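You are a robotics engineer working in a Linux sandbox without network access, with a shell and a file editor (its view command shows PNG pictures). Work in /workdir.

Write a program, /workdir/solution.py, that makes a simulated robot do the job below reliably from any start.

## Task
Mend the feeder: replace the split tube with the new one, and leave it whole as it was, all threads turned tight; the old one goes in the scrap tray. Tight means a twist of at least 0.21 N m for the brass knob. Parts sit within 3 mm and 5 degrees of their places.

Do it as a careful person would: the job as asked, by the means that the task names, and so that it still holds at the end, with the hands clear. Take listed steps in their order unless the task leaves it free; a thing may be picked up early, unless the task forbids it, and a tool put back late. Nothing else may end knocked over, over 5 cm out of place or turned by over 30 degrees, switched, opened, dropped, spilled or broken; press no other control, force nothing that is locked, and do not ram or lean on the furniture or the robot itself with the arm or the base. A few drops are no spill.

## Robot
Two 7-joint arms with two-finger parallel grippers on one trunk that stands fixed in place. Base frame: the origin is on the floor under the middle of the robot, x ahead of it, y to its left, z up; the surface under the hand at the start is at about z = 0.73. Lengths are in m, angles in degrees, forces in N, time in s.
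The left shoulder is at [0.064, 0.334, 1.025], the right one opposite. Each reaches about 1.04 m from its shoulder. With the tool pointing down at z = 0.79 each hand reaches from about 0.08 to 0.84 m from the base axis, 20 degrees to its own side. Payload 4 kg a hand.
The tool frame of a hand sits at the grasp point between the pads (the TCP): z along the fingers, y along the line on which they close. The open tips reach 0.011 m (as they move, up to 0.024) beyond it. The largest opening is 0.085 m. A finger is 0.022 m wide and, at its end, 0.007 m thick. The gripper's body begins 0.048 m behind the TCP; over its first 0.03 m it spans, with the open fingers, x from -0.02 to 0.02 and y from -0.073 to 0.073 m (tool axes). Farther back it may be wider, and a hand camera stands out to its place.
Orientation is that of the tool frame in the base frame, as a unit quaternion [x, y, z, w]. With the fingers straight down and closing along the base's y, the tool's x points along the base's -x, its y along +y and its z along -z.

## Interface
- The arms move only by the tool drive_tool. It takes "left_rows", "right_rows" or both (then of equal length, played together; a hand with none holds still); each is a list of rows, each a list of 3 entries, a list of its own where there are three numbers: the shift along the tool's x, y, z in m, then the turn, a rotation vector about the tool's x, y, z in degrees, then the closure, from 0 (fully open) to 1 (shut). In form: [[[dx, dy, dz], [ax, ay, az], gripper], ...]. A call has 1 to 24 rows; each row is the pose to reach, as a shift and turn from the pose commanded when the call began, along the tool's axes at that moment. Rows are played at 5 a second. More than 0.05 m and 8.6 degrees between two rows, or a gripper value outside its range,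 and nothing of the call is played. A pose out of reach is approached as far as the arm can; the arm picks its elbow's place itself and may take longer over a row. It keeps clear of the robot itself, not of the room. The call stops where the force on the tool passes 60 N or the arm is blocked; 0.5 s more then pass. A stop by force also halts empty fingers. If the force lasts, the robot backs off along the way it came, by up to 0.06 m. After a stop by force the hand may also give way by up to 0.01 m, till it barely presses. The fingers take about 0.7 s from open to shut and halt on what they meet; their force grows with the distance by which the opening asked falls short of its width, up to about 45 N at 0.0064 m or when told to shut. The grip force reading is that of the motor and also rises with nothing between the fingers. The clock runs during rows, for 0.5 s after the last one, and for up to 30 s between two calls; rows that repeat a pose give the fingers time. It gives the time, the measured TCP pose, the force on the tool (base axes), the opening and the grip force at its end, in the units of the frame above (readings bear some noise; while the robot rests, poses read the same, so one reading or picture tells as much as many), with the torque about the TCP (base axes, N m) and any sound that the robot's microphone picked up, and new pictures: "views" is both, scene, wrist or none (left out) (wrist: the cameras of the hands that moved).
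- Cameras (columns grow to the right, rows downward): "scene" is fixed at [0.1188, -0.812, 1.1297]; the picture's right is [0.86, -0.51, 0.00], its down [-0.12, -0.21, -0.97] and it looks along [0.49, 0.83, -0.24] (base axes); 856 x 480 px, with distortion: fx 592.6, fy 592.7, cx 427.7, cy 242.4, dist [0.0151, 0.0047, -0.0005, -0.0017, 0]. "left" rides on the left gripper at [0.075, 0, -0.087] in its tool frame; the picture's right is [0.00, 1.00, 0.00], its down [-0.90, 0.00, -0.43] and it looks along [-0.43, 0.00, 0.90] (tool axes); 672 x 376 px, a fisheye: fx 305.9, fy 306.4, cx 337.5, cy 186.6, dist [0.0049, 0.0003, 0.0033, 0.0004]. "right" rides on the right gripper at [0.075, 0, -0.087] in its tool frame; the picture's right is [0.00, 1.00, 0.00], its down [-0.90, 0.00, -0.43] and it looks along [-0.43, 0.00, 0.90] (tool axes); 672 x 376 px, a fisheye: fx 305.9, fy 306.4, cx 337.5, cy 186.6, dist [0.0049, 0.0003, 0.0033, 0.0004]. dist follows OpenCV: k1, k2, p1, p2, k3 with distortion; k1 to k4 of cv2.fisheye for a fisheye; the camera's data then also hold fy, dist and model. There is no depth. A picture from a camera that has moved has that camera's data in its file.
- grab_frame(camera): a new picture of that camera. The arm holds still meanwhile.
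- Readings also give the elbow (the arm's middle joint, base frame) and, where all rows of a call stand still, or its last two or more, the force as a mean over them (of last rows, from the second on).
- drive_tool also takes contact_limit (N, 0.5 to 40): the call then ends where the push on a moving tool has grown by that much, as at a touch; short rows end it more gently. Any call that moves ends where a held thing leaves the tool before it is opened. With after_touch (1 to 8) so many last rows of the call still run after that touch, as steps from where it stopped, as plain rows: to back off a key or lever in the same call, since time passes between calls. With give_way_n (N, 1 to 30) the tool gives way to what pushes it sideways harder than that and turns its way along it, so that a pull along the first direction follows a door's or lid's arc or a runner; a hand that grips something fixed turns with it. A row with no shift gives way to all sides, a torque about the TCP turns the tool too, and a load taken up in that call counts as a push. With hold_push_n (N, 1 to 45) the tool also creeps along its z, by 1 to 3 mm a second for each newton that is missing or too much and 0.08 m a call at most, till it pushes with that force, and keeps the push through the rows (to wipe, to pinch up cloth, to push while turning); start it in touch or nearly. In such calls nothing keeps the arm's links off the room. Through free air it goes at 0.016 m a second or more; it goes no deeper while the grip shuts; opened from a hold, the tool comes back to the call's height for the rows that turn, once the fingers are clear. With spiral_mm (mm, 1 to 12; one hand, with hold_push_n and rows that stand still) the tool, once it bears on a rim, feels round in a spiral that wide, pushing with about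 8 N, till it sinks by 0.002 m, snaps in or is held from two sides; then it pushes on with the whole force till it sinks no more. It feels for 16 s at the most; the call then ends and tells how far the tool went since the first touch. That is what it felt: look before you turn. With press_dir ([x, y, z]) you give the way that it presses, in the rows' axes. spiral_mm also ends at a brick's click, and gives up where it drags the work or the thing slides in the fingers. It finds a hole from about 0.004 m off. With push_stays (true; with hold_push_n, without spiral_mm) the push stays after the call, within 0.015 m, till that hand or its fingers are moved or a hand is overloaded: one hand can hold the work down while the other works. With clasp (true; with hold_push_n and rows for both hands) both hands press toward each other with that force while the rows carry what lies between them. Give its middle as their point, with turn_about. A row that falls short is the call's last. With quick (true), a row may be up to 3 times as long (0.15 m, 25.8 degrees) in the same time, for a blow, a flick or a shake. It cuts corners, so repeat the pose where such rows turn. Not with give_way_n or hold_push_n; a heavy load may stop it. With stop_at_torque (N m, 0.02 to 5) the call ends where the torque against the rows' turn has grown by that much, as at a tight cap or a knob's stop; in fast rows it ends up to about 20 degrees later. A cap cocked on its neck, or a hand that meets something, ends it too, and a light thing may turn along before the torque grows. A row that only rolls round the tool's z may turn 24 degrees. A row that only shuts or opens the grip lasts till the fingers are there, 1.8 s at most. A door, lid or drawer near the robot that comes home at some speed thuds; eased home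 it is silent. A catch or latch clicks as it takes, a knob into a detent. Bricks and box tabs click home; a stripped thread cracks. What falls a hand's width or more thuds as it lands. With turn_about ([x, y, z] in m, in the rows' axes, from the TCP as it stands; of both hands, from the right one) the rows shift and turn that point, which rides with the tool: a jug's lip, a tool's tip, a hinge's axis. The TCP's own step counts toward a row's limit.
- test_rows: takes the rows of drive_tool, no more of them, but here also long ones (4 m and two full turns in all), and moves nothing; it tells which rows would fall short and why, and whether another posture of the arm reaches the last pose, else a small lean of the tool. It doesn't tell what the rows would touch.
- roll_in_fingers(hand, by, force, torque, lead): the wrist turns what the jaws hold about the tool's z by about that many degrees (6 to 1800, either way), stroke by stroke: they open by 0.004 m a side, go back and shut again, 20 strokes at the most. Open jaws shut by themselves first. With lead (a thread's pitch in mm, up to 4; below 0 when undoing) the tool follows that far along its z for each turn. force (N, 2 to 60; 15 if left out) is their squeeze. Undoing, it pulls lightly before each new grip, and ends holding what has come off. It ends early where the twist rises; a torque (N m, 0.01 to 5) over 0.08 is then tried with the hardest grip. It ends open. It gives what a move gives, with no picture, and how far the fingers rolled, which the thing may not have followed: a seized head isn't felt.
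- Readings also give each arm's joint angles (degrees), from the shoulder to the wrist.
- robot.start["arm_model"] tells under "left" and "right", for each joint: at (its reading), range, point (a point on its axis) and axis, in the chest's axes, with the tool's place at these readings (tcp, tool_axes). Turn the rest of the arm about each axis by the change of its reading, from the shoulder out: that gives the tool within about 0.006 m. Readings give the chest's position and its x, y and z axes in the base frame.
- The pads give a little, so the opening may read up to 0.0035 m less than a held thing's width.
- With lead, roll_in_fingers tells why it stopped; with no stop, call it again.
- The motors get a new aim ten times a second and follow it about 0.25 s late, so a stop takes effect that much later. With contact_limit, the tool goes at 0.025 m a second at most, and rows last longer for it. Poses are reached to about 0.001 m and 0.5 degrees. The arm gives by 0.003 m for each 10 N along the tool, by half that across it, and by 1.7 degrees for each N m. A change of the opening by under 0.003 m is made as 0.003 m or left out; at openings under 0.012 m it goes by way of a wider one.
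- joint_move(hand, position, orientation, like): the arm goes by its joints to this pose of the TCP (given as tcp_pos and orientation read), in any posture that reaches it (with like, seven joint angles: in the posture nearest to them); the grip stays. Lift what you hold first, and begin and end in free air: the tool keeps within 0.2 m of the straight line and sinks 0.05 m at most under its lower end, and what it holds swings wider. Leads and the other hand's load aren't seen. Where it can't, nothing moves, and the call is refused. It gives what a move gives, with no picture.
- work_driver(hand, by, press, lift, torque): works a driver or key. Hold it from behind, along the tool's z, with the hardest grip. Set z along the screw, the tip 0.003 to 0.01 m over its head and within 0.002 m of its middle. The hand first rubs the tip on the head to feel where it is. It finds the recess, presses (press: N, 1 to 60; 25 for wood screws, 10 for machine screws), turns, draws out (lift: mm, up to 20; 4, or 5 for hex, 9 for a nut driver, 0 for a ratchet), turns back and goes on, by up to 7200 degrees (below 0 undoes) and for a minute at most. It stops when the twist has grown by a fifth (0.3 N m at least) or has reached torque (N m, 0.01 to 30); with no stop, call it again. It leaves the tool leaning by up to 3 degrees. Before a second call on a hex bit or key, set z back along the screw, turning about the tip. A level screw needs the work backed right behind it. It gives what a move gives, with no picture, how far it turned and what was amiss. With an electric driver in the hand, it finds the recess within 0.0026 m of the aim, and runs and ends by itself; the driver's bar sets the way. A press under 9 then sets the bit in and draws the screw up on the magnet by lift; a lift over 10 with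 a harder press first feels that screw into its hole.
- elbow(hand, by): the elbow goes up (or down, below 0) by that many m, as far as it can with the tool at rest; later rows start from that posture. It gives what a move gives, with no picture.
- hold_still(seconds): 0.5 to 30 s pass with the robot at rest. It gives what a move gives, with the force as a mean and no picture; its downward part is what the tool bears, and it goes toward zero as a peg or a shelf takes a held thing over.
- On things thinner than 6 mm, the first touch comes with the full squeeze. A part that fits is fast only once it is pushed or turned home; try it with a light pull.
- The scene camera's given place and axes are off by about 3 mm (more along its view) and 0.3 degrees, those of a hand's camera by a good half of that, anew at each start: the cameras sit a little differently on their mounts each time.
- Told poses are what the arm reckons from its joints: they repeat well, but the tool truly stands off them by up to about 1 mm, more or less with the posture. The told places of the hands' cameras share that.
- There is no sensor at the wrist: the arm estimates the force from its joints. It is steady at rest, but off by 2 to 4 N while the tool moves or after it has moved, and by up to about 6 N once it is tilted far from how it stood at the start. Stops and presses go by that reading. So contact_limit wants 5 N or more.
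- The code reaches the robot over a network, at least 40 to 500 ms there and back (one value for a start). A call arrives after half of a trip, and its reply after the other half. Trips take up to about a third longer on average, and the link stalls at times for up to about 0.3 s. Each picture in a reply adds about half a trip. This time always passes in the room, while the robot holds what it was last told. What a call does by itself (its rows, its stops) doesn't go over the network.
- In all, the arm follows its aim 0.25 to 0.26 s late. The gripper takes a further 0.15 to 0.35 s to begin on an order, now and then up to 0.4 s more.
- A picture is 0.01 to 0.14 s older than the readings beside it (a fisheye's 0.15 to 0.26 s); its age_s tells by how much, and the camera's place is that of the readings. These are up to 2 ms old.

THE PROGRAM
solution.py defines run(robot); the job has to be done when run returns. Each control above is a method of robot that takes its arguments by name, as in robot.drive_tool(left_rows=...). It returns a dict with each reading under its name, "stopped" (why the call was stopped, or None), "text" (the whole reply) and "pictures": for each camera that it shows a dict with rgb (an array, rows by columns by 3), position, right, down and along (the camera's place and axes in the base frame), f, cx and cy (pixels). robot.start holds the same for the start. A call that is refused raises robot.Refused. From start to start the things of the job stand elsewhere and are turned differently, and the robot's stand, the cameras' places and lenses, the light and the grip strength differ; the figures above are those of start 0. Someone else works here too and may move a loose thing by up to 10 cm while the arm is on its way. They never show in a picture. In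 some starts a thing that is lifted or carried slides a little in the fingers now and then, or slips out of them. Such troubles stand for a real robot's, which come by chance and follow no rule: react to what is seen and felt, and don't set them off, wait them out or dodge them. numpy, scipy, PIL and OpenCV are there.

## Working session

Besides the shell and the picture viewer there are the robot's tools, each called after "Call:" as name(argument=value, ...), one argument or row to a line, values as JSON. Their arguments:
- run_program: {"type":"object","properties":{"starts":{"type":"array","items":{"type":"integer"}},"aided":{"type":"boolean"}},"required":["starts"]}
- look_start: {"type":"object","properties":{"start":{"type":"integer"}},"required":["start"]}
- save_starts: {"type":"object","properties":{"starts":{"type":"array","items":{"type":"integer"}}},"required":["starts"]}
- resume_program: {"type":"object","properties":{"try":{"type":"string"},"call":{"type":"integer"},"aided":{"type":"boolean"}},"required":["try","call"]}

Start 0 reads:
time: 0.0
left_tcp_pos: [0.3723, 0.0536, 1.1756]
left_orientation: [-0.001, 1.0, 0.0, 0.0]
left_ft_force: [0.0, 0.0, 0.0]
left_moment: [0.0, 0.0, 0.0]
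left_grip_width: 0.0853
left_grasp_force: 0.0
left_joint angles: [41.4, 14.8, 0.1, 65.3, 0.0, 99.8, 138.6]
left_elbow: [0.1442, 0.263, 1.4319]
right_tcp_pos: [0.43, -0.3954, 1.1593]
right_orientation: [0.0, 1.0, 0.0, 0.001]
right_ft_force: [0.0, 0.0, 0.0]
right_moment: [0.0, 0.0, 0.0]
right_grip_width: 0.0853
right_grasp_force: 0.0
right_joint angles: [47.1, 18.5, 82.8, 78.1, -18.6, 98.9, -147.7]
right_elbow: [0.1629, -0.2351, 1.4221]
chest position: [0.0, 0.0, 1.0248]
chest axes: [[1.0, 0.0004, 0.0], [-0.0004, 1.0, 0.0], [0.0, 0.0, 1.0]]
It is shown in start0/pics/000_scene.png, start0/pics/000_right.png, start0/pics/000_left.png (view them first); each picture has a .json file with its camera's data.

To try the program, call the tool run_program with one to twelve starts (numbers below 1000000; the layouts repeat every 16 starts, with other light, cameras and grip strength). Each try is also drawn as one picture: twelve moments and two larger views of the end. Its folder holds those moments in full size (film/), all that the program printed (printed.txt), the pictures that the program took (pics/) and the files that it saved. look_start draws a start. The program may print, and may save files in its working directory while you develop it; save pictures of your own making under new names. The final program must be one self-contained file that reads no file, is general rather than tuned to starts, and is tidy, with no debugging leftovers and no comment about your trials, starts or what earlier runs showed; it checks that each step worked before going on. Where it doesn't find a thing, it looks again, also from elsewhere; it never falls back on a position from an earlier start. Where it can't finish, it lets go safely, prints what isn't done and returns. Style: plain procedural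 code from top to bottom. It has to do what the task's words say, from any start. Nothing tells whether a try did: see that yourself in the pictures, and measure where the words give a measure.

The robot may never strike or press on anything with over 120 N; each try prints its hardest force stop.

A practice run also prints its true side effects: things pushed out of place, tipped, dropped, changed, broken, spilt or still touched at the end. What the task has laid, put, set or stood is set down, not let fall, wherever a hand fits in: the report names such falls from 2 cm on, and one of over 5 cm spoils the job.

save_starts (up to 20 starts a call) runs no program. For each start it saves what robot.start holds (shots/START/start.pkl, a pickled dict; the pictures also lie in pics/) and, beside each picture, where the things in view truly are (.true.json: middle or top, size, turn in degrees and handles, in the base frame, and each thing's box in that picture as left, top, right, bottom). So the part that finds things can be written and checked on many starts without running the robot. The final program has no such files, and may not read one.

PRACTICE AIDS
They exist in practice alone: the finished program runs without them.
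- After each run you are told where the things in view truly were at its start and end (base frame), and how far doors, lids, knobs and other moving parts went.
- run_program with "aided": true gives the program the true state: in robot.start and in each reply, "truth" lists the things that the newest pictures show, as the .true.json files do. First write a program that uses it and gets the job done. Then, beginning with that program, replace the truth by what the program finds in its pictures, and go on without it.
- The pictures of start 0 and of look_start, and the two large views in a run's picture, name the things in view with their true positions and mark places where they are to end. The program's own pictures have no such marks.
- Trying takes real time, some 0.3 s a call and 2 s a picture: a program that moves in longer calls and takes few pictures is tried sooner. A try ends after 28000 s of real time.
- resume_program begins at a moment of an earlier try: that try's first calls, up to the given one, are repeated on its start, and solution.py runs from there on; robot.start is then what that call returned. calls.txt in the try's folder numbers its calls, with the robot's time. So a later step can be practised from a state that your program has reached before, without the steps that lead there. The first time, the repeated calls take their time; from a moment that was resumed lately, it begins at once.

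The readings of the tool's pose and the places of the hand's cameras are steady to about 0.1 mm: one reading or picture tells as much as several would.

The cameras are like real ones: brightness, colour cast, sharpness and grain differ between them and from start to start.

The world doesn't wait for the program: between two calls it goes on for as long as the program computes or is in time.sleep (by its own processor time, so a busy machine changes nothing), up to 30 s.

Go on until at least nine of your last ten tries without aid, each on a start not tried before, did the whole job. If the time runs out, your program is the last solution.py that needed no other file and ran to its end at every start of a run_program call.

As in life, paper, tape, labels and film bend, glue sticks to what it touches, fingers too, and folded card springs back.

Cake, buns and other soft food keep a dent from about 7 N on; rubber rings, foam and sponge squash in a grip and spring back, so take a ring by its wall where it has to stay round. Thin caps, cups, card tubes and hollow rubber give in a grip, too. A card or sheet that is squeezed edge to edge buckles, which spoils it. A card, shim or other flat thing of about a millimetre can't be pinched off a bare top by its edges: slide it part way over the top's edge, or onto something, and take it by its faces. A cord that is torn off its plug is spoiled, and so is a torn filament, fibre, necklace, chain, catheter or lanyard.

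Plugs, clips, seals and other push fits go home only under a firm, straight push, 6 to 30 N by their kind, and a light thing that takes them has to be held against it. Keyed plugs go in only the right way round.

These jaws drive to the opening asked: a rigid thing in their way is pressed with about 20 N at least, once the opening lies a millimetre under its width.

```bash
cd /workdir; ls -laR . | head -60; cat start0/pics/*.json
```

```text
.:
total 16
drwxr-xr-x  4 agent agent 4096 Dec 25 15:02 .
drwxr-xr-x 22 root  root  4096 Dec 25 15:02 ..
drwxr-xr-x  2 agent agent 4096 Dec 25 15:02 pics
drwxr-xr-x  3 agent agent 4096 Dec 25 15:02 start0

./pics:
total 8
drwxr-xr-x 2 agent agent 4096 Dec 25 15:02 .
drwxr-xr-x 4 agent agent 4096 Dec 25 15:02 ..

./start0:
total 12
drwxr-xr-x 3 agent agent 4096 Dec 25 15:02 .
drwxr-xr-x 4 agent agent 4096 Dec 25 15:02 ..
drwxr-xr-x 2 agent agent 4096 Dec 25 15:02 pics

./start0/pics:
total 1348
drwxr-xr-x 2 agent agent   4096 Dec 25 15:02 .
drwxr-xr-x 3 agent agent   4096 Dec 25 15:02 ..
-rw-r--r-- 1 agent agent    270 Jan  1  1970 000_left.json
-rw-r--r-- 1 agent agent 327350 Jan  1  1970 000_left.png
-rw-r--r-- 1 agent agent    270 Jan  1  1970 000_right.json
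-rw-r--r-- 1 agent agent 350606 Jan  1  1970 000_right.png
-rw-r--r-- 1 agent agent    276 Jan  1  1970 000_scene.json
-rw-r--r-- 1 agent agent 679187 Jan  1  1970 000_scene.png
{"position": [0.2983, 0.0533, 1.2633], "right": [-0.0018, 1.0, 0.0008], "down": [0.9027, 0.0014, 0.4302], "along": [0.4302, 0.0014, -0.9027], "f": 305.9, "cx": 337.5, "cy": 186.6, "fy": 306.4, "dist": [0.0049, 0.0003, 0.0033, 0.0004], "model": "fisheye", "age_s": 0.226}{"position": [0.3539, -0.3963, 1.2468], "right": [-0.0021, 1.0, 0.0001], "down": [0.9022, 0.0019, 0.4312], "along": [0.4312, 0.001, -0.9022], "f": 305.9, "cx": 337.5, "cy": 186.6, "fy": 306.4, "dist": [0.0049, 0.0003, 0.0033, 0.0004], "model": "fisheye", "age_s": 0.177}{"position": [0.1188, -0.812, 1.1297], "right": [0.8611, -0.5084, 0.0], "down": [-0.1243, -0.2106, -0.9696], "along": [0.4929, 0.835, -0.2446], "f": 592.6, "cx": 427.7, "cy": 242.4, "fy": 592.7, "dist": [0.0151, 0.0047, -0.0005, -0.0017, 0], "model": "radial", "age_s": 0.036}
```

View /workdir/start0/pics/000_scene.png

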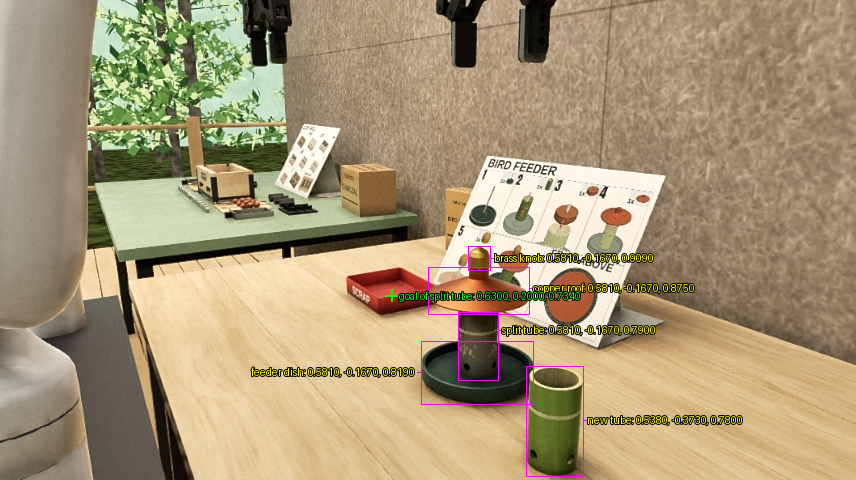

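View /workdir/start0/pics/000_right.png

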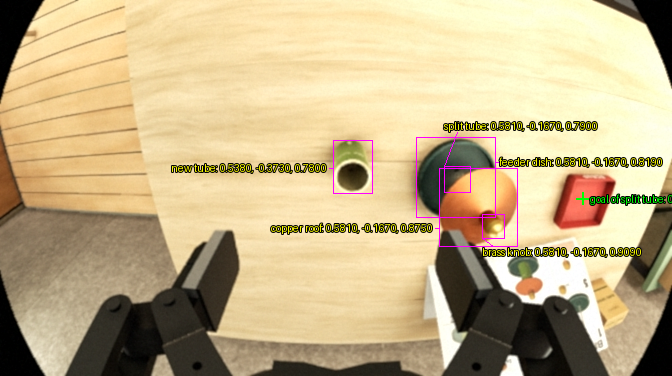

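View /workdir/start0/pics/000_left.png

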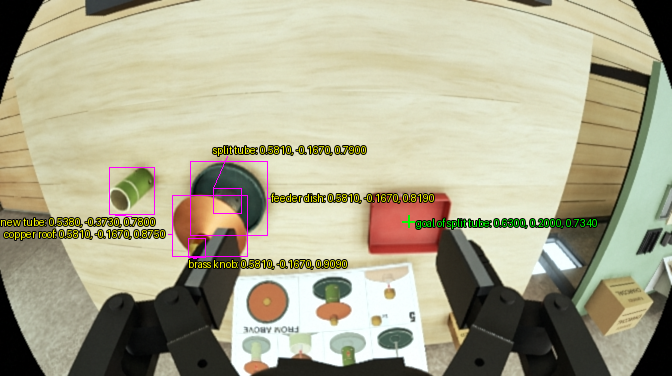

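Call:
save_starts(
  starts=[0,1,2,3,4,5,6,7,8,9,10,11,12,13,14,15],
)

```text
shots/0: start.pkl, pics/000_scene.true.json, pics/000_right.true.json, pics/000_left.true.json
shots/1: start.pkl, pics/000_scene.true.json, pics/000_right.true.json, pics/000_left.true.json
shots/2: start.pkl, pics/000_scene.true.json, pics/000_right.true.json, pics/000_left.true.json
shots/3: start.pkl, pics/000_scene.true.json, pics/000_right.true.json, pics/000_left.true.json
shots/4: start.pkl, pics/000_scene.true.json, pics/000_right.true.json, pics/000_left.true.json
shots/5: start.pkl, pics/000_scene.true.json, pics/000_right.true.json, pics/000_left.true.json
shots/6: start.pkl, pics/000_scene.true.json, pics/000_right.true.json, pics/000_left.true.json
shots/7: start.pkl, pics/000_scene.true.json, pics/000_right.true.json, pics/000_left.true.json
shots/8: start.pkl, pics/000_scene.true.json, pics/000_right.true.json, pics/000_left.true.json
shots/9: start.pkl, pics/000_scene.true.json, pics/000_right.true.json, pics/000_left.true.json
shots/10: start.pkl, pics/000_scene.true.json, pics/000_right.true.json, pics/000_left.true.json
shots/11: start.pkl, pics/000_scene.true.json, pics/000_right.true.json, pics/000_left.true.json
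shots/12: start.pkl, pics/000_scene.true.json, pics/000_right.true.json, pics/000_left.true.json
shots/13: start.pkl, pics/000_scene.true.json, pics/000_right.true.json, pics/000_left.true.json
shots/14: start.pkl, pics/000_scene.true.json, pics/000_right.true.json, pics/000_left.true.json
shots/15: start.pkl, pics/000_scene.true.json, pics/000_right.true.json, pics/000_left.true.json
```

```bash
cd /workdir; ls -R shots | head -40; nproc; free -g; python3 -c "import cv2, scipy, numpy; print(cv2.__version__, scipy.__version__, numpy.__version__)"; python3 --version
```

```text
shots:
0
1
10
11
12
13
14
15
2
3
4
5
6
7
8
9

shots/0:
pics
start.pkl

shots/0/pics:
000_left.json
000_left.png
000_left.true.json
000_right.json
000_right.png
000_right.true.json
000_scene.json
000_scene.png
000_scene.true.json

shots/1:
pics
start.pkl

shots/1/pics:
000_left.json
000_left.png
2
               total        used        free      shared  buff/cache   available
Mem:               3           0           3           0           0           3
Swap:              0           0           0
4.12.0 1.16.1 2.3.5
Python 3.13.15
```

```bash
cd /workdir; cat shots/0/pics/000_scene.true.json; echo; python3 -c "
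import pickle
d=pickle.load(open('shots/0/start.pkl','rb'))
for k,v in d.items():
    if k=='pictures':
        for c,p in v.items(): print(c,{a:(b if a!='rgb' else b.shape) for a,b in p.items()})
    else: print(k,':',v)
"
```

```text
{"time_s": 0.0, "things": [{"name": "feeder dish", "centre": [0.581, -0.167, 0.819], "size": [0.16, 0.156, 0.178], "yaw": -157.0, "tilt": 0, "foot_top_z": [0.73, 0.908], "box": [421, 341, 533, 404]}, {"name": "new tube", "centre": [0.538, -0.373, 0.78], "size": [0.056, 0.056, 0.1], "yaw": 92.0, "tilt": 0, "foot_top_z": [0.73, 0.83], "box": [526, 366, 583, 476]}, {"name": "copper roof", "centre": [0.581, -0.167, 0.875], "size": [0.14, 0.14, 0.042], "yaw": -157.0, "tilt": 0, "foot_top_z": [0.854, 0.896], "box": [428, 267, 529, 314]}, {"name": "brass knob", "centre": [0.581, -0.167, 0.909], "size": [0.03, 0.03, 0.027], "yaw": -157.0, "tilt": 0, "foot_top_z": [0.896, 0.923], "box": [468, 246, 490, 270]}, {"name": "split tube", "centre": [0.581, -0.167, 0.79], "size": [0.056, 0.056, 0.1], "yaw": -157.0, "tilt": 0, "foot_top_z": [0.74, 0.84], "box": [458, 312, 498, 380]}, {"name": "feeder scrap", "top": [0.63, 0.2, 0.734], "size": [0.154, 0.124], "yaw": -90.0}]}
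stopped : None
text : time: 0.0
left_tcp_pos: [0.3723, 0.0536, 1.1756]
left_orientation: [-0.001, 1.0, 0.0, 0.0]
left_ft_force: [0.0, 0.0, 0.0]
left_moment: [0.0, 0.0, 0.0]
left_grip_width: 0.0853
left_grasp_force: 0.0
left_joint angles: [41.4, 14.8, 0.1, 65.3, 0.0, 99.8, 138.6]
left_elbow: [0.1442, 0.263, 1.4319]
right_tcp_pos: [0.43, -0.3954, 1.1593]
right_orientation: [0.0, 1.0, 0.0, 0.001]
right_ft_force: [0.0, 0.0, 0.0]
right_moment: [0.0, 0.0, 0.0]
right_grip_width: 0.0853
right_grasp_force: 0.0
right_joint angles: [47.1, 18.5, 82.8, 78.1, -18.6, 98.9, -147.7]
right_elbow: [0.1629, -0.2351, 1.4221]
chest position: [0.0, 0.0, 1.0248]
chest axes: [[1.0, 0.0004, 0.0], [-0.0004, 1.0, 0.0], [0.0, 0.0, 1.0]]
time : 0.0
left_tcp_pos : [0.3723, 0.0536, 1.1756]
left_orientation : [-0.001, 1.0, 0.0, 0.0]
left_ft_force : [0.0, 0.0, 0.0]
left_moment : [0.0, 0.0, 0.0]
left_grip_width : 0.0853
left_grasp_force : 0.0
left_joint angles : [41.4, 14.8, 0.1, 65.3, 0.0, 99.8, 138.6]
left_elbow : [0.1442, 0.263, 1.4319]
right_tcp_pos : [0.43, -0.3954, 1.1593]
right_orientation : [0.0, 1.0, 0.0, 0.001]
right_ft_force : [0.0, 0.0, 0.0]
right_moment : [0.0, 0.0, 0.0]
right_grip_width : 0.0853
right_grasp_force : 0.0
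right_joint angles : [47.1, 18.5, 82.8, 78.1, -18.6, 98.9, -147.7]
right_elbow : [0.1629, -0.2351, 1.4221]
chest position : [0.0, 0.0, 1.0248]
chest axes : [[1.0, 0.0004, 0.0], [-0.0004, 1.0, 0.0], [0.0, 0.0, 1.0]]
scene {'position': array([ 0.1188, -0.812 ,  1.1297]), 'right': array([ 0.8611, -0.5084,  0.    ]), 'down': array([-0.1243, -0.2106, -0.9696]), 'along': array([ 0.4929,  0.835 , -0.2446]), 'f': 592.6, 'cx': 427.7, 'cy': 242.4, 'fy': 592.7, 'dist': array([ 0.0151,  0.0047, -0.0005, -0.0017,  0.    ]), 'model': 'radial', 'age_s': 0.036, 'rgb': (480, 856, 3)}
right {'position': array([ 0.3539, -0.3963,  1.2468]), 'right': array([-2.1e-03,  1.0e+00,  1.0e-04]), 'down': array([0.9022, 0.0019, 0.4312]), 'along': array([ 0.4312,  0.001 , -0.9022]), 'f': 305.9, 'cx': 337.5, 'cy': 186.6, 'fy': 306.4, 'dist': array([0.0049, 0.0003, 0.0033, 0.0004]), 'model': 'fisheye', 'age_s': 0.177, 'rgb': (376, 672, 3)}
left {'position': array([0.2983, 0.0533, 1.2633]), 'right': array([-1.8e-03,  1.0e+00,  8.0e-04]), 'down': array([0.9027, 0.0014, 0.4302]), 'along': array([ 0.4302,  0.0014, -0.9027]), 'f': 305.9, 'cx': 337.5, 'cy': 186.6, 'fy': 306.4, 'dist': array([0.0049, 0.0003, 0.0033, 0.0004]), 'model': 'fisheye', 'age_s': 0.226, 'rgb': (376, 672, 3)}
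arm_model : {'left': {'at': [41.41, 14.82, 0.08, 65.35, -0.02, 99.84, 138.64], 'range': [[-175.0, 175.0], [-126.0, 126.0], [-175.0, 175.0], [2.0, 145.0], [-175.0, 175.0], [-117.0, 117.0], [-175.0, 175.0]], 'point': [[0.06, 0.33, -0.1284], [0.0636, 0.334, 0.0], [0.1081, 0.3032, 0.2034], [0.1443, 0.2628, 0.4068], [0.2943, 0.1224, 0.4423], [0.3726, 0.0534, 0.4604], [0.3724, 0.0532, 0.293]], 'axis': [[0.0, 0.0, -1.0], [0.6614, 0.75, 0.0], [0.1919, -0.1692, 0.9667], [0.6604, 0.751, 0.0004], [0.7399, -0.6507, 0.1707], [0.6604, 0.7509, 0.0001], [0.0, 0.0002, -1.0]], 'slides': [False, False, False, False, False, False, False], 'tcp': [0.3724, 0.0533, 0.1509], 'tool_axes': [[-1.0, -0.0005, 0.0], [-0.0005, 1.0, 0.0002], [0.0, 0.0002, -1.0]]}, 'right': {'at': [47.13, 18.55, 82.81, 78.1, -18.65, 98.94, -147.71], 'range': [[-175.0, 175.0], [-126.0, 126.0], [-175.0, 175.0], [2.0, 145.0], [-175.0, 175.0], [-117.0, 117.0], [-175.0, 175.0]], 'point': [[0.06, -0.33, -0.1284], [0.0639, -0.3337, 0.0], [0.1141, -0.289, 0.1995], [0.1632, -0.235, 0.3969], [0.3407, -0.3399, 0.4275], [0.4293, -0.3956, 0.4441], [0.4296, -0.3956, 0.2766]], 'axis': [[0.0, 0.0, 1.0], [-0.7329, 0.6803, 0.0], [-0.2164, -0.2331, -0.9481], [0.5481, 0.7746, -0.3156], [-0.8352, 0.5273, -0.1565], [0.5338, 0.8456, 0.0003], [-0.0011, 0.0003, 1.0]], 'slides': [False, False, False, False, False, False, False], 'tcp': [0.4297, -0.3956, 0.1346], 'tool_axes': [[-1.0, -0.0004, -0.0011], [-0.0004, 1.0, -0.0003], [0.0011, -0.0003, -1.0]]}}
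```

```bash
cd /workdir; python3 -c "
from PIL import Image
ims=[Image.open(f'shots/{i}/pics/000_scene.png') for i in range(16)]
print([i.size for i in ims])
for k in range(2):
    W=Image.new('RGB',(856*2,480*4))
    for j in range(8):
        W.paste(ims[k*8+j],((j%2)*856,(j//2)*480))
    W.save(f'pics/scenes{k}.png')
"
```

```text
[(856, 480), (856, 480), (856, 480), (856, 480), (856, 480), (856, 480), (856, 480), (856, 480), (856, 480), (856, 480), (856, 480), (856, 480), (856, 480), (856, 480), (856, 480), (856, 480)]
```

View /workdir/pics/scenes0.png

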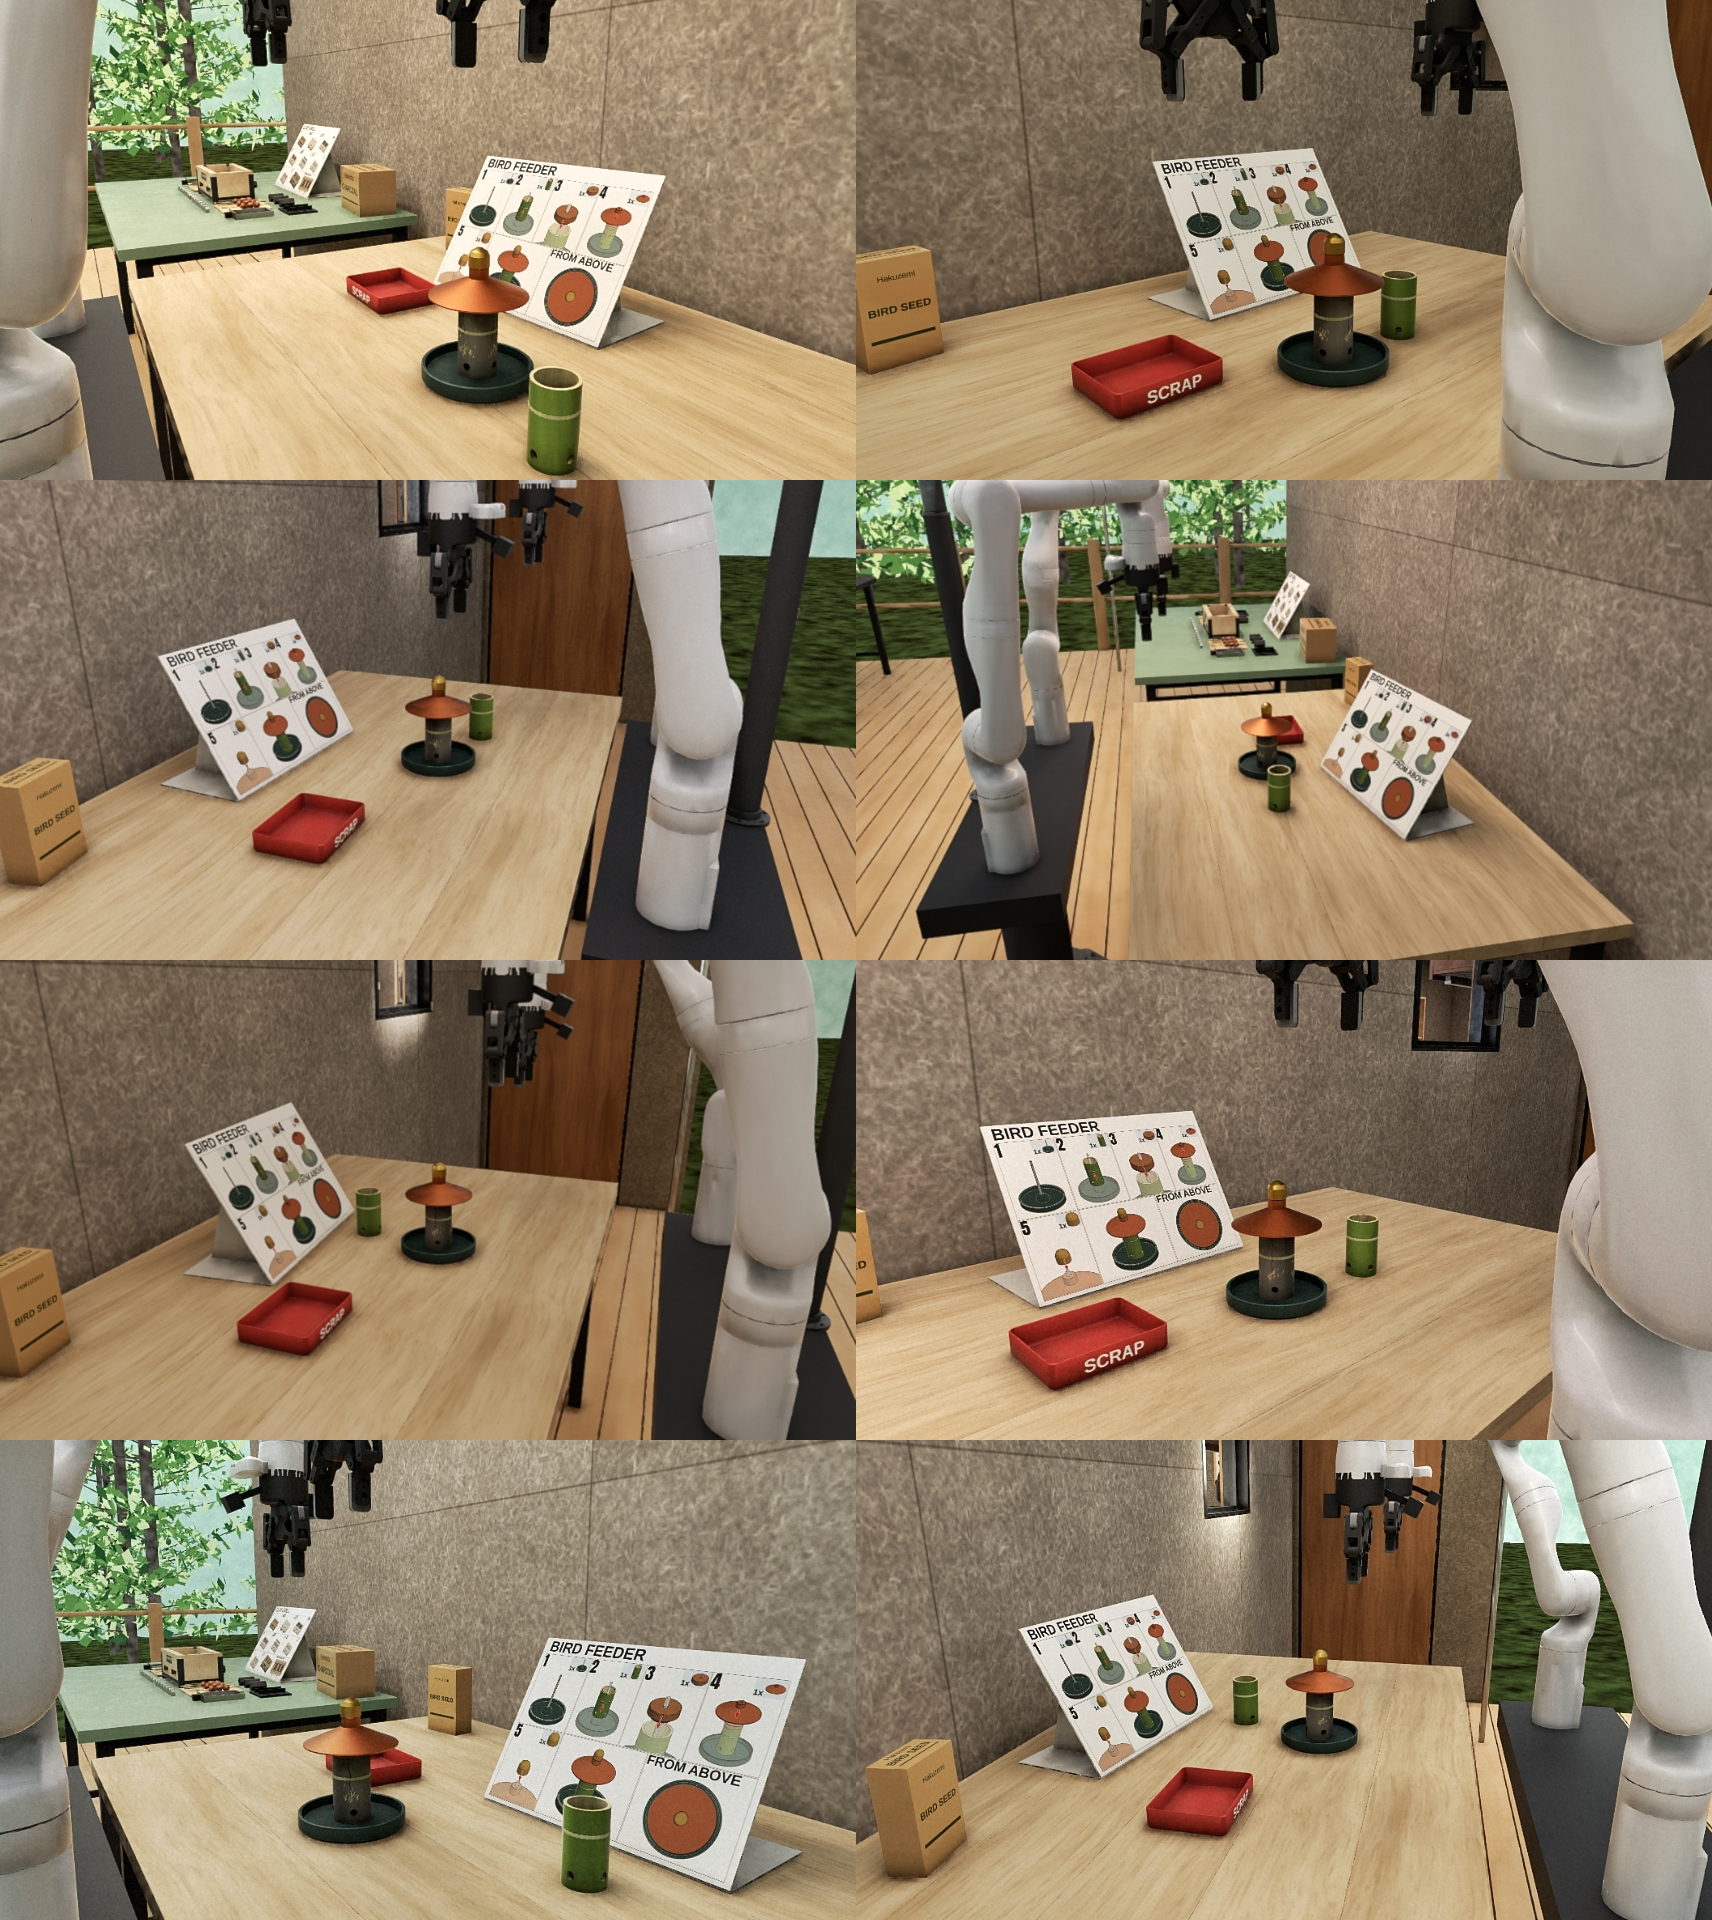

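View /workdir/pics/scenes1.png

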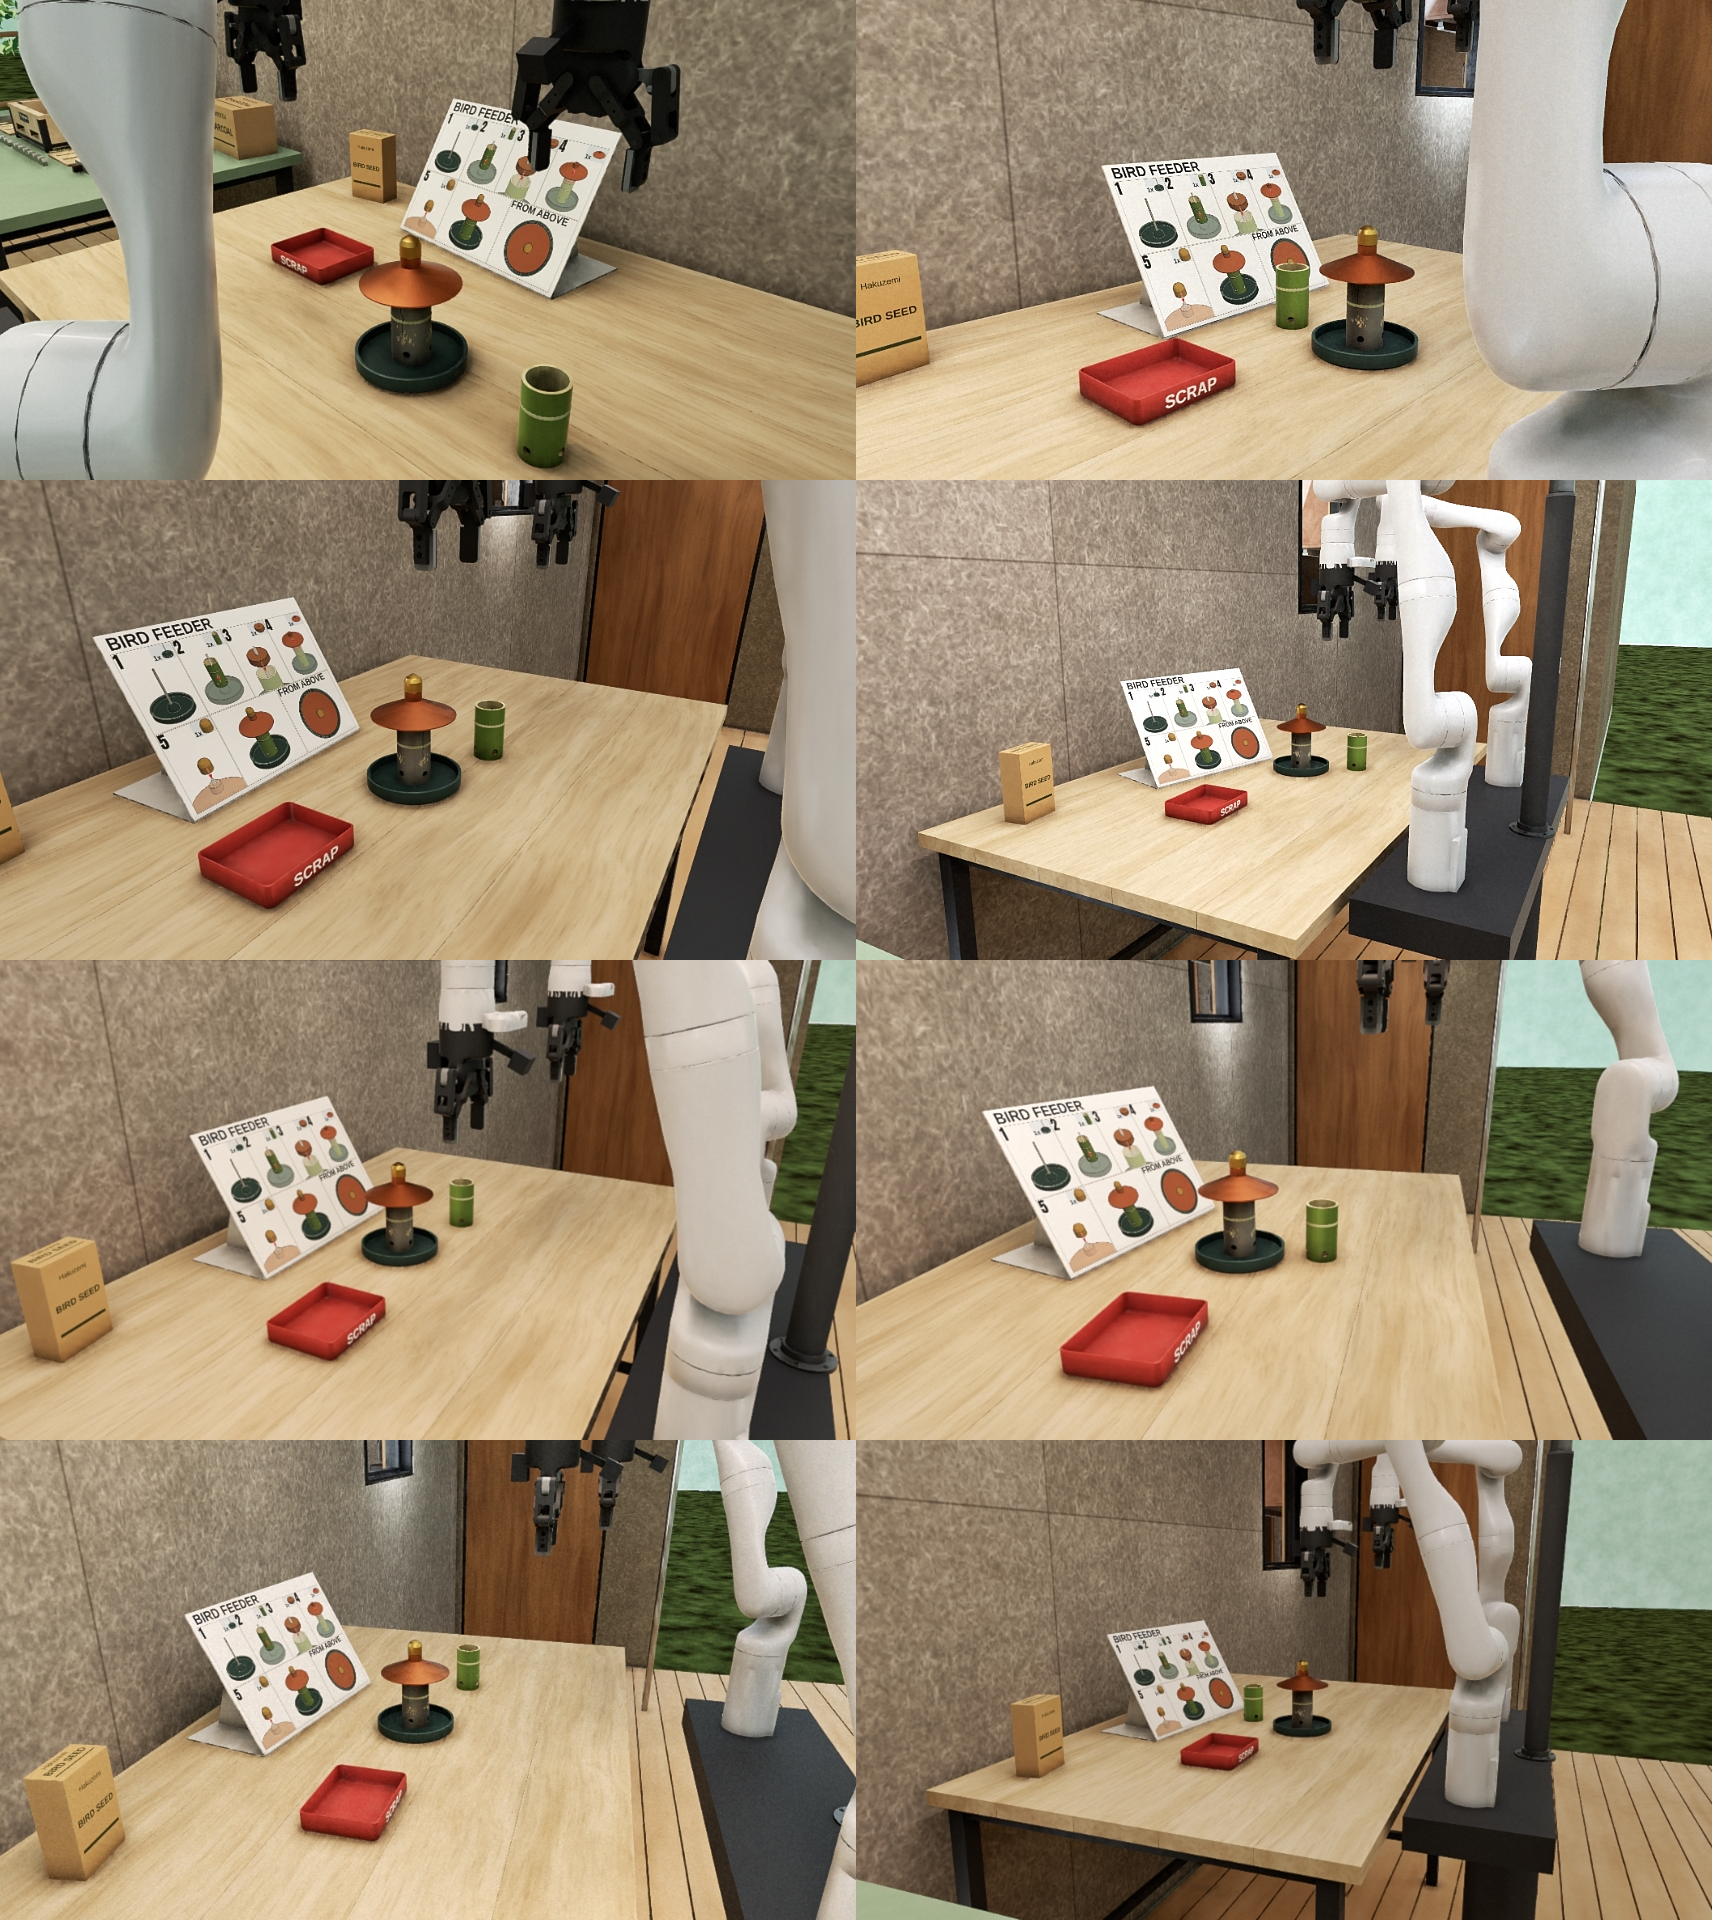

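```bash
cd /workdir; python3 -c "
import json,pickle
for i in range(16):
    d=pickle.load(open(f'shots/{i}/start.pkl','rb'))
    T={}
    for c in ['scene','left','right']:
        for t in json.load(open(f'shots/{i}/pics/000_{c}.true.json'))['things']: T[t['name']]=t
    print(i,'L',d['left_tcp_pos'],'R',d['right_tcp_pos'],'cam',d['pictures']['scene']['position'],d['chest position'])
    for n,t in T.items(): print('    ',n,t.get('centre',t.get('top')),t['size'],t['yaw'],t.get('foot_top_z'))
"
```

```text
0 L [0.3723, 0.0536, 1.1756] R [0.43, -0.3954, 1.1593] cam [ 0.1188 -0.812   1.1297] [0.0, 0.0, 1.0248]
     feeder dish [0.581, -0.167, 0.819] [0.16, 0.156, 0.178] -157.0 [0.73, 0.908]
     new tube [0.538, -0.373, 0.78] [0.056, 0.056, 0.1] 92.0 [0.73, 0.83]
     copper roof [0.581, -0.167, 0.875] [0.14, 0.14, 0.042] -157.0 [0.854, 0.896]
     brass knob [0.581, -0.167, 0.909] [0.03, 0.03, 0.027] -157.0 [0.896, 0.923]
     split tube [0.581, -0.167, 0.79] [0.056, 0.056, 0.1] -157.0 [0.74, 0.84]
     feeder scrap [0.63, 0.2, 0.734] [0.154, 0.124] -90.0 None
1 L [0.4427, 0.315, 1.1135] R [0.4493, -0.0988, 1.0913] cam [-0.0803  0.7017  1.1064] [-0.0, 0.0002, 1.0249]
     feeder dish [0.509, 0.07, 0.819] [0.16, 0.156, 0.178] -78.0 [0.73, 0.908]
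     new tube [0.521, -0.095, 0.78] [0.056, 0.056, 0.1] 131.0 [0.73, 0.83]
     copper roof [0.509, 0.07, 0.875] [0.14, 0.14, 0.042] -78.0 [0.854, 0.896]
     brass knob [0.509, 0.07, 0.909] [0.03, 0.03, 0.027] -78.0 [0.896, 0.923]
     split tube [0.509, 0.07, 0.79] [0.056, 0.056, 0.1] -78.0 [0.74, 0.84]
     feeder scrap [0.63, 0.3, 0.734] [0.154, 0.124] -90.0 None
     scrap tray [0.63, 0.3, 0.747] [0.16, 0.13, 0.035] -90.0 [0.73, 0.765]
2 L [0.4332, 0.1538, 1.0986] R [0.3834, -0.2538, 1.1454] cam [0.1223 1.1351 1.2666] [0.0001, -0.0003, 1.0247]
     feeder dish [0.532, -0.07, 0.819] [0.16, 0.156, 0.178] -79.0 [0.73, 0.908]
     new tube [0.488, -0.253, 0.78] [0.056, 0.056, 0.1] 12.0 [0.73, 0.83]
     copper roof [0.532, -0.07, 0.875] [0.14, 0.14, 0.042] -79.0 [0.854, 0.896]
     brass knob [0.532, -0.07, 0.909] [0.03, 0.03, 0.027] -79.0 [0.896, 0.923]
     split tube [0.532, -0.07, 0.79] [0.056, 0.056, 0.1] -79.0 [0.74, 0.84]
     feeder scrap [0.63, 0.3, 0.734] [0.154, 0.124] -90.0 None
     scrap tray [0.63, 0.3, 0.747] [0.16, 0.13, 0.035] -90.0 [0.73, 0.765]
3 L [0.4007, 0.2252, 1.1446] R [0.3581, -0.1149, 1.1632] cam [ 0.3711 -1.5538  1.4998] [0.0, 0.0001, 1.0248]
     feeder dish [0.654, 0.028, 0.819] [0.16, 0.156, 0.178] -138.0 [0.73, 0.908]
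     new tube [0.644, -0.195, 0.78] [0.056, 0.056, 0.1] 147.0 [0.73, 0.83]
     copper roof [0.654, 0.028, 0.875] [0.14, 0.14, 0.042] -138.0 [0.854, 0.896]
     brass knob [0.654, 0.028, 0.909] [0.03, 0.03, 0.027] -138.0 [0.896, 0.923]
     split tube [0.654, 0.028, 0.79] [0.056, 0.056, 0.1] -138.0 [0.74, 0.84]
     feeder scrap [0.73, 0.25, 0.734] [0.154, 0.124] -90.0 None
4 L [0.4289, 0.1658, 1.1443] R [0.4838, -0.2465, 1.0773] cam [0.2001 1.1158 1.2845] [-0.0, 0.0, 1.0246]
     feeder dish [0.615, -0.08, 0.819] [0.16, 0.156, 0.178] -164.0 [0.73, 0.908]
     new tube [0.794, -0.117, 0.78] [0.056, 0.056, 0.1] 178.0 [0.73, 0.83]
     copper roof [0.615, -0.08, 0.875] [0.14, 0.14, 0.042] -164.0 [0.854, 0.896]
     brass knob [0.615, -0.08, 0.909] [0.03, 0.03, 0.027] -164.0 [0.896, 0.923]
     split tube [0.615, -0.08, 0.79] [0.056, 0.056, 0.1] -164.0 [0.74, 0.84]
     feeder scrap [0.73, 0.3, 0.734] [0.154, 0.124] -90.0 None
5 L [0.4041, 0.2183, 1.1437] R [0.3634, -0.0976, 1.1556] cam [-0.0098  0.6751  1.1067] [-0.0, 0.0001, 1.0249]
     feeder dish [0.637, 0.056, 0.819] [0.16, 0.156, 0.178] -139.0 [0.73, 0.908]
     new tube [0.624, -0.141, 0.78] [0.056, 0.056, 0.1] -14.0 [0.73, 0.83]
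     copper roof [0.637, 0.056, 0.875] [0.14, 0.14, 0.042] -139.0 [0.854, 0.896]
     brass knob [0.637, 0.056, 0.909] [0.03, 0.03, 0.027] -139.0 [0.896, 0.923]
     split tube [0.637, 0.056, 0.79] [0.056, 0.056, 0.1] -139.0 [0.74, 0.84]
     feeder scrap [0.68, 0.35, 0.734] [0.154, 0.124] -90.0 None
6 L [0.4504, 0.093, 1.1086] R [0.3868, -0.2489, 1.1709] cam [ 0.0778 -0.9062  1.0867] [-0.0001, 0.0, 1.0248]
     feeder dish [0.482, -0.066, 0.819] [0.16, 0.156, 0.178] -111.0 [0.73, 0.908]
     new tube [0.635, -0.39, 0.78] [0.056, 0.056, 0.1] 8.0 [0.73, 0.83]
     wooden collar [0.482, -0.066, 0.843] [0.058, 0.055, 0.022] -111.0 [0.832, 0.854]
     copper roof [0.482, -0.066, 0.875] [0.14, 0.14, 0.042] -111.0 [0.854, 0.896]
     brass knob [0.482, -0.066, 0.909] [0.03, 0.03, 0.027] -111.0 [0.896, 0.923]
     split tube [0.482, -0.066, 0.79] [0.056, 0.056, 0.1] -111.0 [0.74, 0.84]
     feeder scrap [0.63, 0.15, 0.734] [0.154, 0.124] -90.0 None
     scrap tray [0.63, 0.15, 0.747] [0.16, 0.13, 0.035] -90.0 [0.73, 0.765]
7 L [0.4529, 0.0798, 1.1062] R [0.429, -0.334, 1.1145] cam [0.3322 1.0933 1.2312] [0.0001, 0.0, 1.0248]
     feeder dish [0.548, -0.142, 0.819] [0.16, 0.156, 0.178] -151.0 [0.73, 0.908]
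     new tube [0.729, -0.215, 0.78] [0.056, 0.056, 0.1] -132.0 [0.73, 0.83]
     copper roof [0.548, -0.142, 0.875] [0.14, 0.14, 0.042] -151.0 [0.854, 0.896]
     brass knob [0.548, -0.142, 0.909] [0.03, 0.03, 0.027] -151.0 [0.896, 0.923]
     split tube [0.548, -0.142, 0.79] [0.056, 0.056, 0.1] -151.0 [0.74, 0.84]
     feeder scrap [0.68, 0.2, 0.734] [0.154, 0.124] -90.0 None
     scrap tray [0.68, 0.2, 0.747] [0.16, 0.13, 0.035] -90.0 [0.73, 0.765]
8 L [0.4497, 0.0959, 1.096] R [0.4715, -0.369, 1.0766] cam [-0.0118 -0.6364  1.231 ] [0.0001, -0.0, 1.0248]
     feeder dish [0.514, -0.105, 0.819] [0.16, 0.156, 0.178] -150.0 [0.73, 0.908]
     new tube [0.487, -0.343, 0.78] [0.056, 0.056, 0.1] -4.0 [0.73, 0.83]
     copper roof [0.514, -0.105, 0.875] [0.14, 0.14, 0.042] -150.0 [0.854, 0.896]
     brass knob [0.514, -0.105, 0.909] [0.03, 0.03, 0.027] -150.0 [0.896, 0.923]
     split tube [0.514, -0.105, 0.79] [0.056, 0.056, 0.1] -150.0 [0.74, 0.84]
     feeder scrap [0.63, 0.25, 0.734] [0.154, 0.124] -90.0 None
     scrap tray [0.63, 0.25, 0.747] [0.16, 0.13, 0.035] -90.0 [0.73, 0.765]
9 L [0.361, 0.1046, 1.1399] R [0.3999, -0.2271, 1.172] cam [-0.0137  0.6201  1.0962] [-0.0001, -0.0001, 1.0248]
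     feeder dish [0.516, -0.145, 0.819] [0.16, 0.156, 0.178] -67.0 [0.73, 0.908]
     new tube [0.675, -0.16, 0.78] [0.056, 0.056, 0.1] 37.0 [0.73, 0.83]
     wooden collar [0.516, -0.145, 0.843] [0.058, 0.055, 0.022] -67.0 [0.832, 0.854]
     copper roof [0.516, -0.145, 0.875] [0.14, 0.14, 0.042] -67.0 [0.854, 0.896]
     brass knob [0.516, -0.145, 0.909] [0.03, 0.03, 0.027] -67.0 [0.896, 0.923]
     split tube [0.516, -0.145, 0.79] [0.056, 0.056, 0.1] -67.0 [0.74, 0.84]
     feeder scrap [0.63, 0.15, 0.734] [0.154, 0.124] -90.0 None
10 L [0.4327, 0.1535, 1.1241] R [0.4726, -0.2681, 1.0849] cam [0.1296 0.6814 1.177 ] [0.0001, -0.0, 1.0247]
     feeder dish [0.603, -0.031, 0.819] [0.16, 0.156, 0.178] -106.0 [0.73, 0.908]
     new tube [0.547, -0.201, 0.78] [0.056, 0.056, 0.1] -128.0 [0.73, 0.83]
     copper roof [0.603, -0.031, 0.875] [0.14, 0.14, 0.042] -106.0 [0.854, 0.896]
     brass knob [0.603, -0.031, 0.909] [0.03, 0.03, 0.027] -106.0 [0.896, 0.923]
     split tube [0.603, -0.031, 0.79] [0.056, 0.056, 0.1] -106.0 [0.74, 0.84]
     feeder scrap [0.63, 0.25, 0.734] [0.154, 0.124] -90.0 None
     scrap tray [0.63, 0.25, 0.747] [0.16, 0.13, 0.035] -90.0 [0.73, 0.765]
11 L [0.3706, 0.0667, 1.1393] R [0.4055, -0.3622, 1.1617] cam [-0.2     1.3597  1.2326] [-0.0001, -0.0001, 1.0246]
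     feeder dish [0.597, -0.216, 0.819] [0.16, 0.156, 0.178] -85.0 [0.73, 0.908]
     new tube [0.461, -0.302, 0.78] [0.056, 0.056, 0.1] 6.0 [0.73, 0.83]
     wooden collar [0.597, -0.216, 0.843] [0.058, 0.055, 0.022] -85.0 [0.832, 0.854]
     copper roof [0.597, -0.216, 0.875] [0.14, 0.14, 0.042] -85.0 [0.854, 0.896]
     brass knob [0.597, -0.216, 0.909] [0.03, 0.03, 0.027] -85.0 [0.896, 0.923]
     split tube [0.597, -0.216, 0.79] [0.056, 0.056, 0.1] -85.0 [0.74, 0.84]
     feeder scrap [0.63, 0.2, 0.734] [0.154, 0.124] -90.0 None
12 L [0.429, 0.1673, 1.072] R [0.4028, -0.2221, 1.0968] cam [0.0536 0.9908 1.2993] [-0.0001, -0.0002, 1.0246]
     feeder dish [0.678, -0.065, 0.819] [0.16, 0.156, 0.178] -96.0 [0.73, 0.908]
     new tube [0.629, -0.262, 0.78] [0.056, 0.056, 0.1] -63.0 [0.73, 0.83]
     copper roof [0.678, -0.065, 0.875] [0.14, 0.14, 0.042] -96.0 [0.854, 0.896]
     brass knob [0.678, -0.065, 0.909] [0.03, 0.03, 0.027] -96.0 [0.896, 0.923]
     split tube [0.678, -0.065, 0.79] [0.056, 0.056, 0.1] -96.0 [0.74, 0.84]
     feeder scrap [0.63, 0.25, 0.734] [0.154, 0.124] -90.0 None
     scrap tray [0.63, 0.25, 0.747] [0.16, 0.13, 0.035] -90.0 [0.73, 0.765]
13 L [0.4553, 0.0624, 1.13] R [0.392, -0.2404, 1.1359] cam [0.3935 0.7455 1.134 ] [0.0001, 0.0, 1.0249]
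     feeder dish [0.698, -0.168, 0.819] [0.16, 0.156, 0.178] -94.0 [0.73, 0.908]
     new tube [0.556, -0.198, 0.78] [0.056, 0.056, 0.1] -69.0 [0.73, 0.83]
     copper roof [0.698, -0.168, 0.875] [0.14, 0.14, 0.042] -94.0 [0.854, 0.896]
     brass knob [0.698, -0.168, 0.909] [0.03, 0.03, 0.027] -94.0 [0.896, 0.923]
     split tube [0.698, -0.168, 0.79] [0.056, 0.056, 0.1] -94.0 [0.74, 0.84]
     feeder scrap [0.73, 0.15, 0.734] [0.154, 0.124] -90.0 None
14 L [0.457, 0.0505, 1.1624] R [0.3777, -0.2625, 1.1578] cam [0.3773 0.9945 1.3156] [-0.0001, -0.0, 1.0248]
     feeder dish [0.723, -0.177, 0.819] [0.16, 0.156, 0.178] -4.0 [0.73, 0.908]
     new tube [0.665, -0.433, 0.78] [0.056, 0.056, 0.1] 66.0 [0.73, 0.83]
     copper roof [0.723, -0.177, 0.875] [0.14, 0.14, 0.042] -4.0 [0.854, 0.896]
     brass knob [0.723, -0.177, 0.909] [0.03, 0.03, 0.027] -4.0 [0.896, 0.923]
     split tube [0.723, -0.177, 0.79] [0.056, 0.056, 0.1] -4.0 [0.74, 0.84]
     feeder scrap [0.73, 0.15, 0.734] [0.154, 0.124] -90.0 None
15 L [0.4439, 0.1197, 1.1104] R [0.3482, -0.1445, 1.1739] cam [-0.0252  1.5344  1.1949] [0.0002, 0.0, 1.0247]
     feeder dish [0.536, -0.055, 0.819] [0.16, 0.156, 0.178] -77.0 [0.73, 0.908]
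     new tube [0.703, -0.103, 0.78] [0.056, 0.056, 0.1] 41.0 [0.73, 0.83]
     wooden collar [0.536, -0.055, 0.843] [0.058, 0.055, 0.022] -77.0 [0.832, 0.854]
     copper roof [0.536, -0.055, 0.875] [0.14, 0.14, 0.042] -77.0 [0.854, 0.896]
     brass knob [0.536, -0.055, 0.909] [0.03, 0.03, 0.027] -77.0 [0.896, 0.923]
     split tube [0.536, -0.055, 0.79] [0.056, 0.056, 0.1] -77.0 [0.74, 0.84]
     feeder scrap [0.63, 0.25, 0.734] [0.154, 0.124] -90.0 None
     scrap tray [0.63, 0.25, 0.747] [0.16, 0.13, 0.035] -90.0 [0.73, 0.765]
```

```bash
cd /workdir; python3 -c "
from PIL import Image
a=Image.open('shots/6/pics/000_scene.png').crop((470,180,830,470)).resize((1080,870),Image.LANCZOS)
b=Image.open('shots/6/pics/000_scene.png').crop((280,240,430,420)).resize((725,870),Image.LANCZOS)
W=Image.new('RGB',(1805,870)); W.paste(a,(0,0)); W.paste(b,(1080,0)); W.save('pics/z.png')
"
```

```text
(no output)
```

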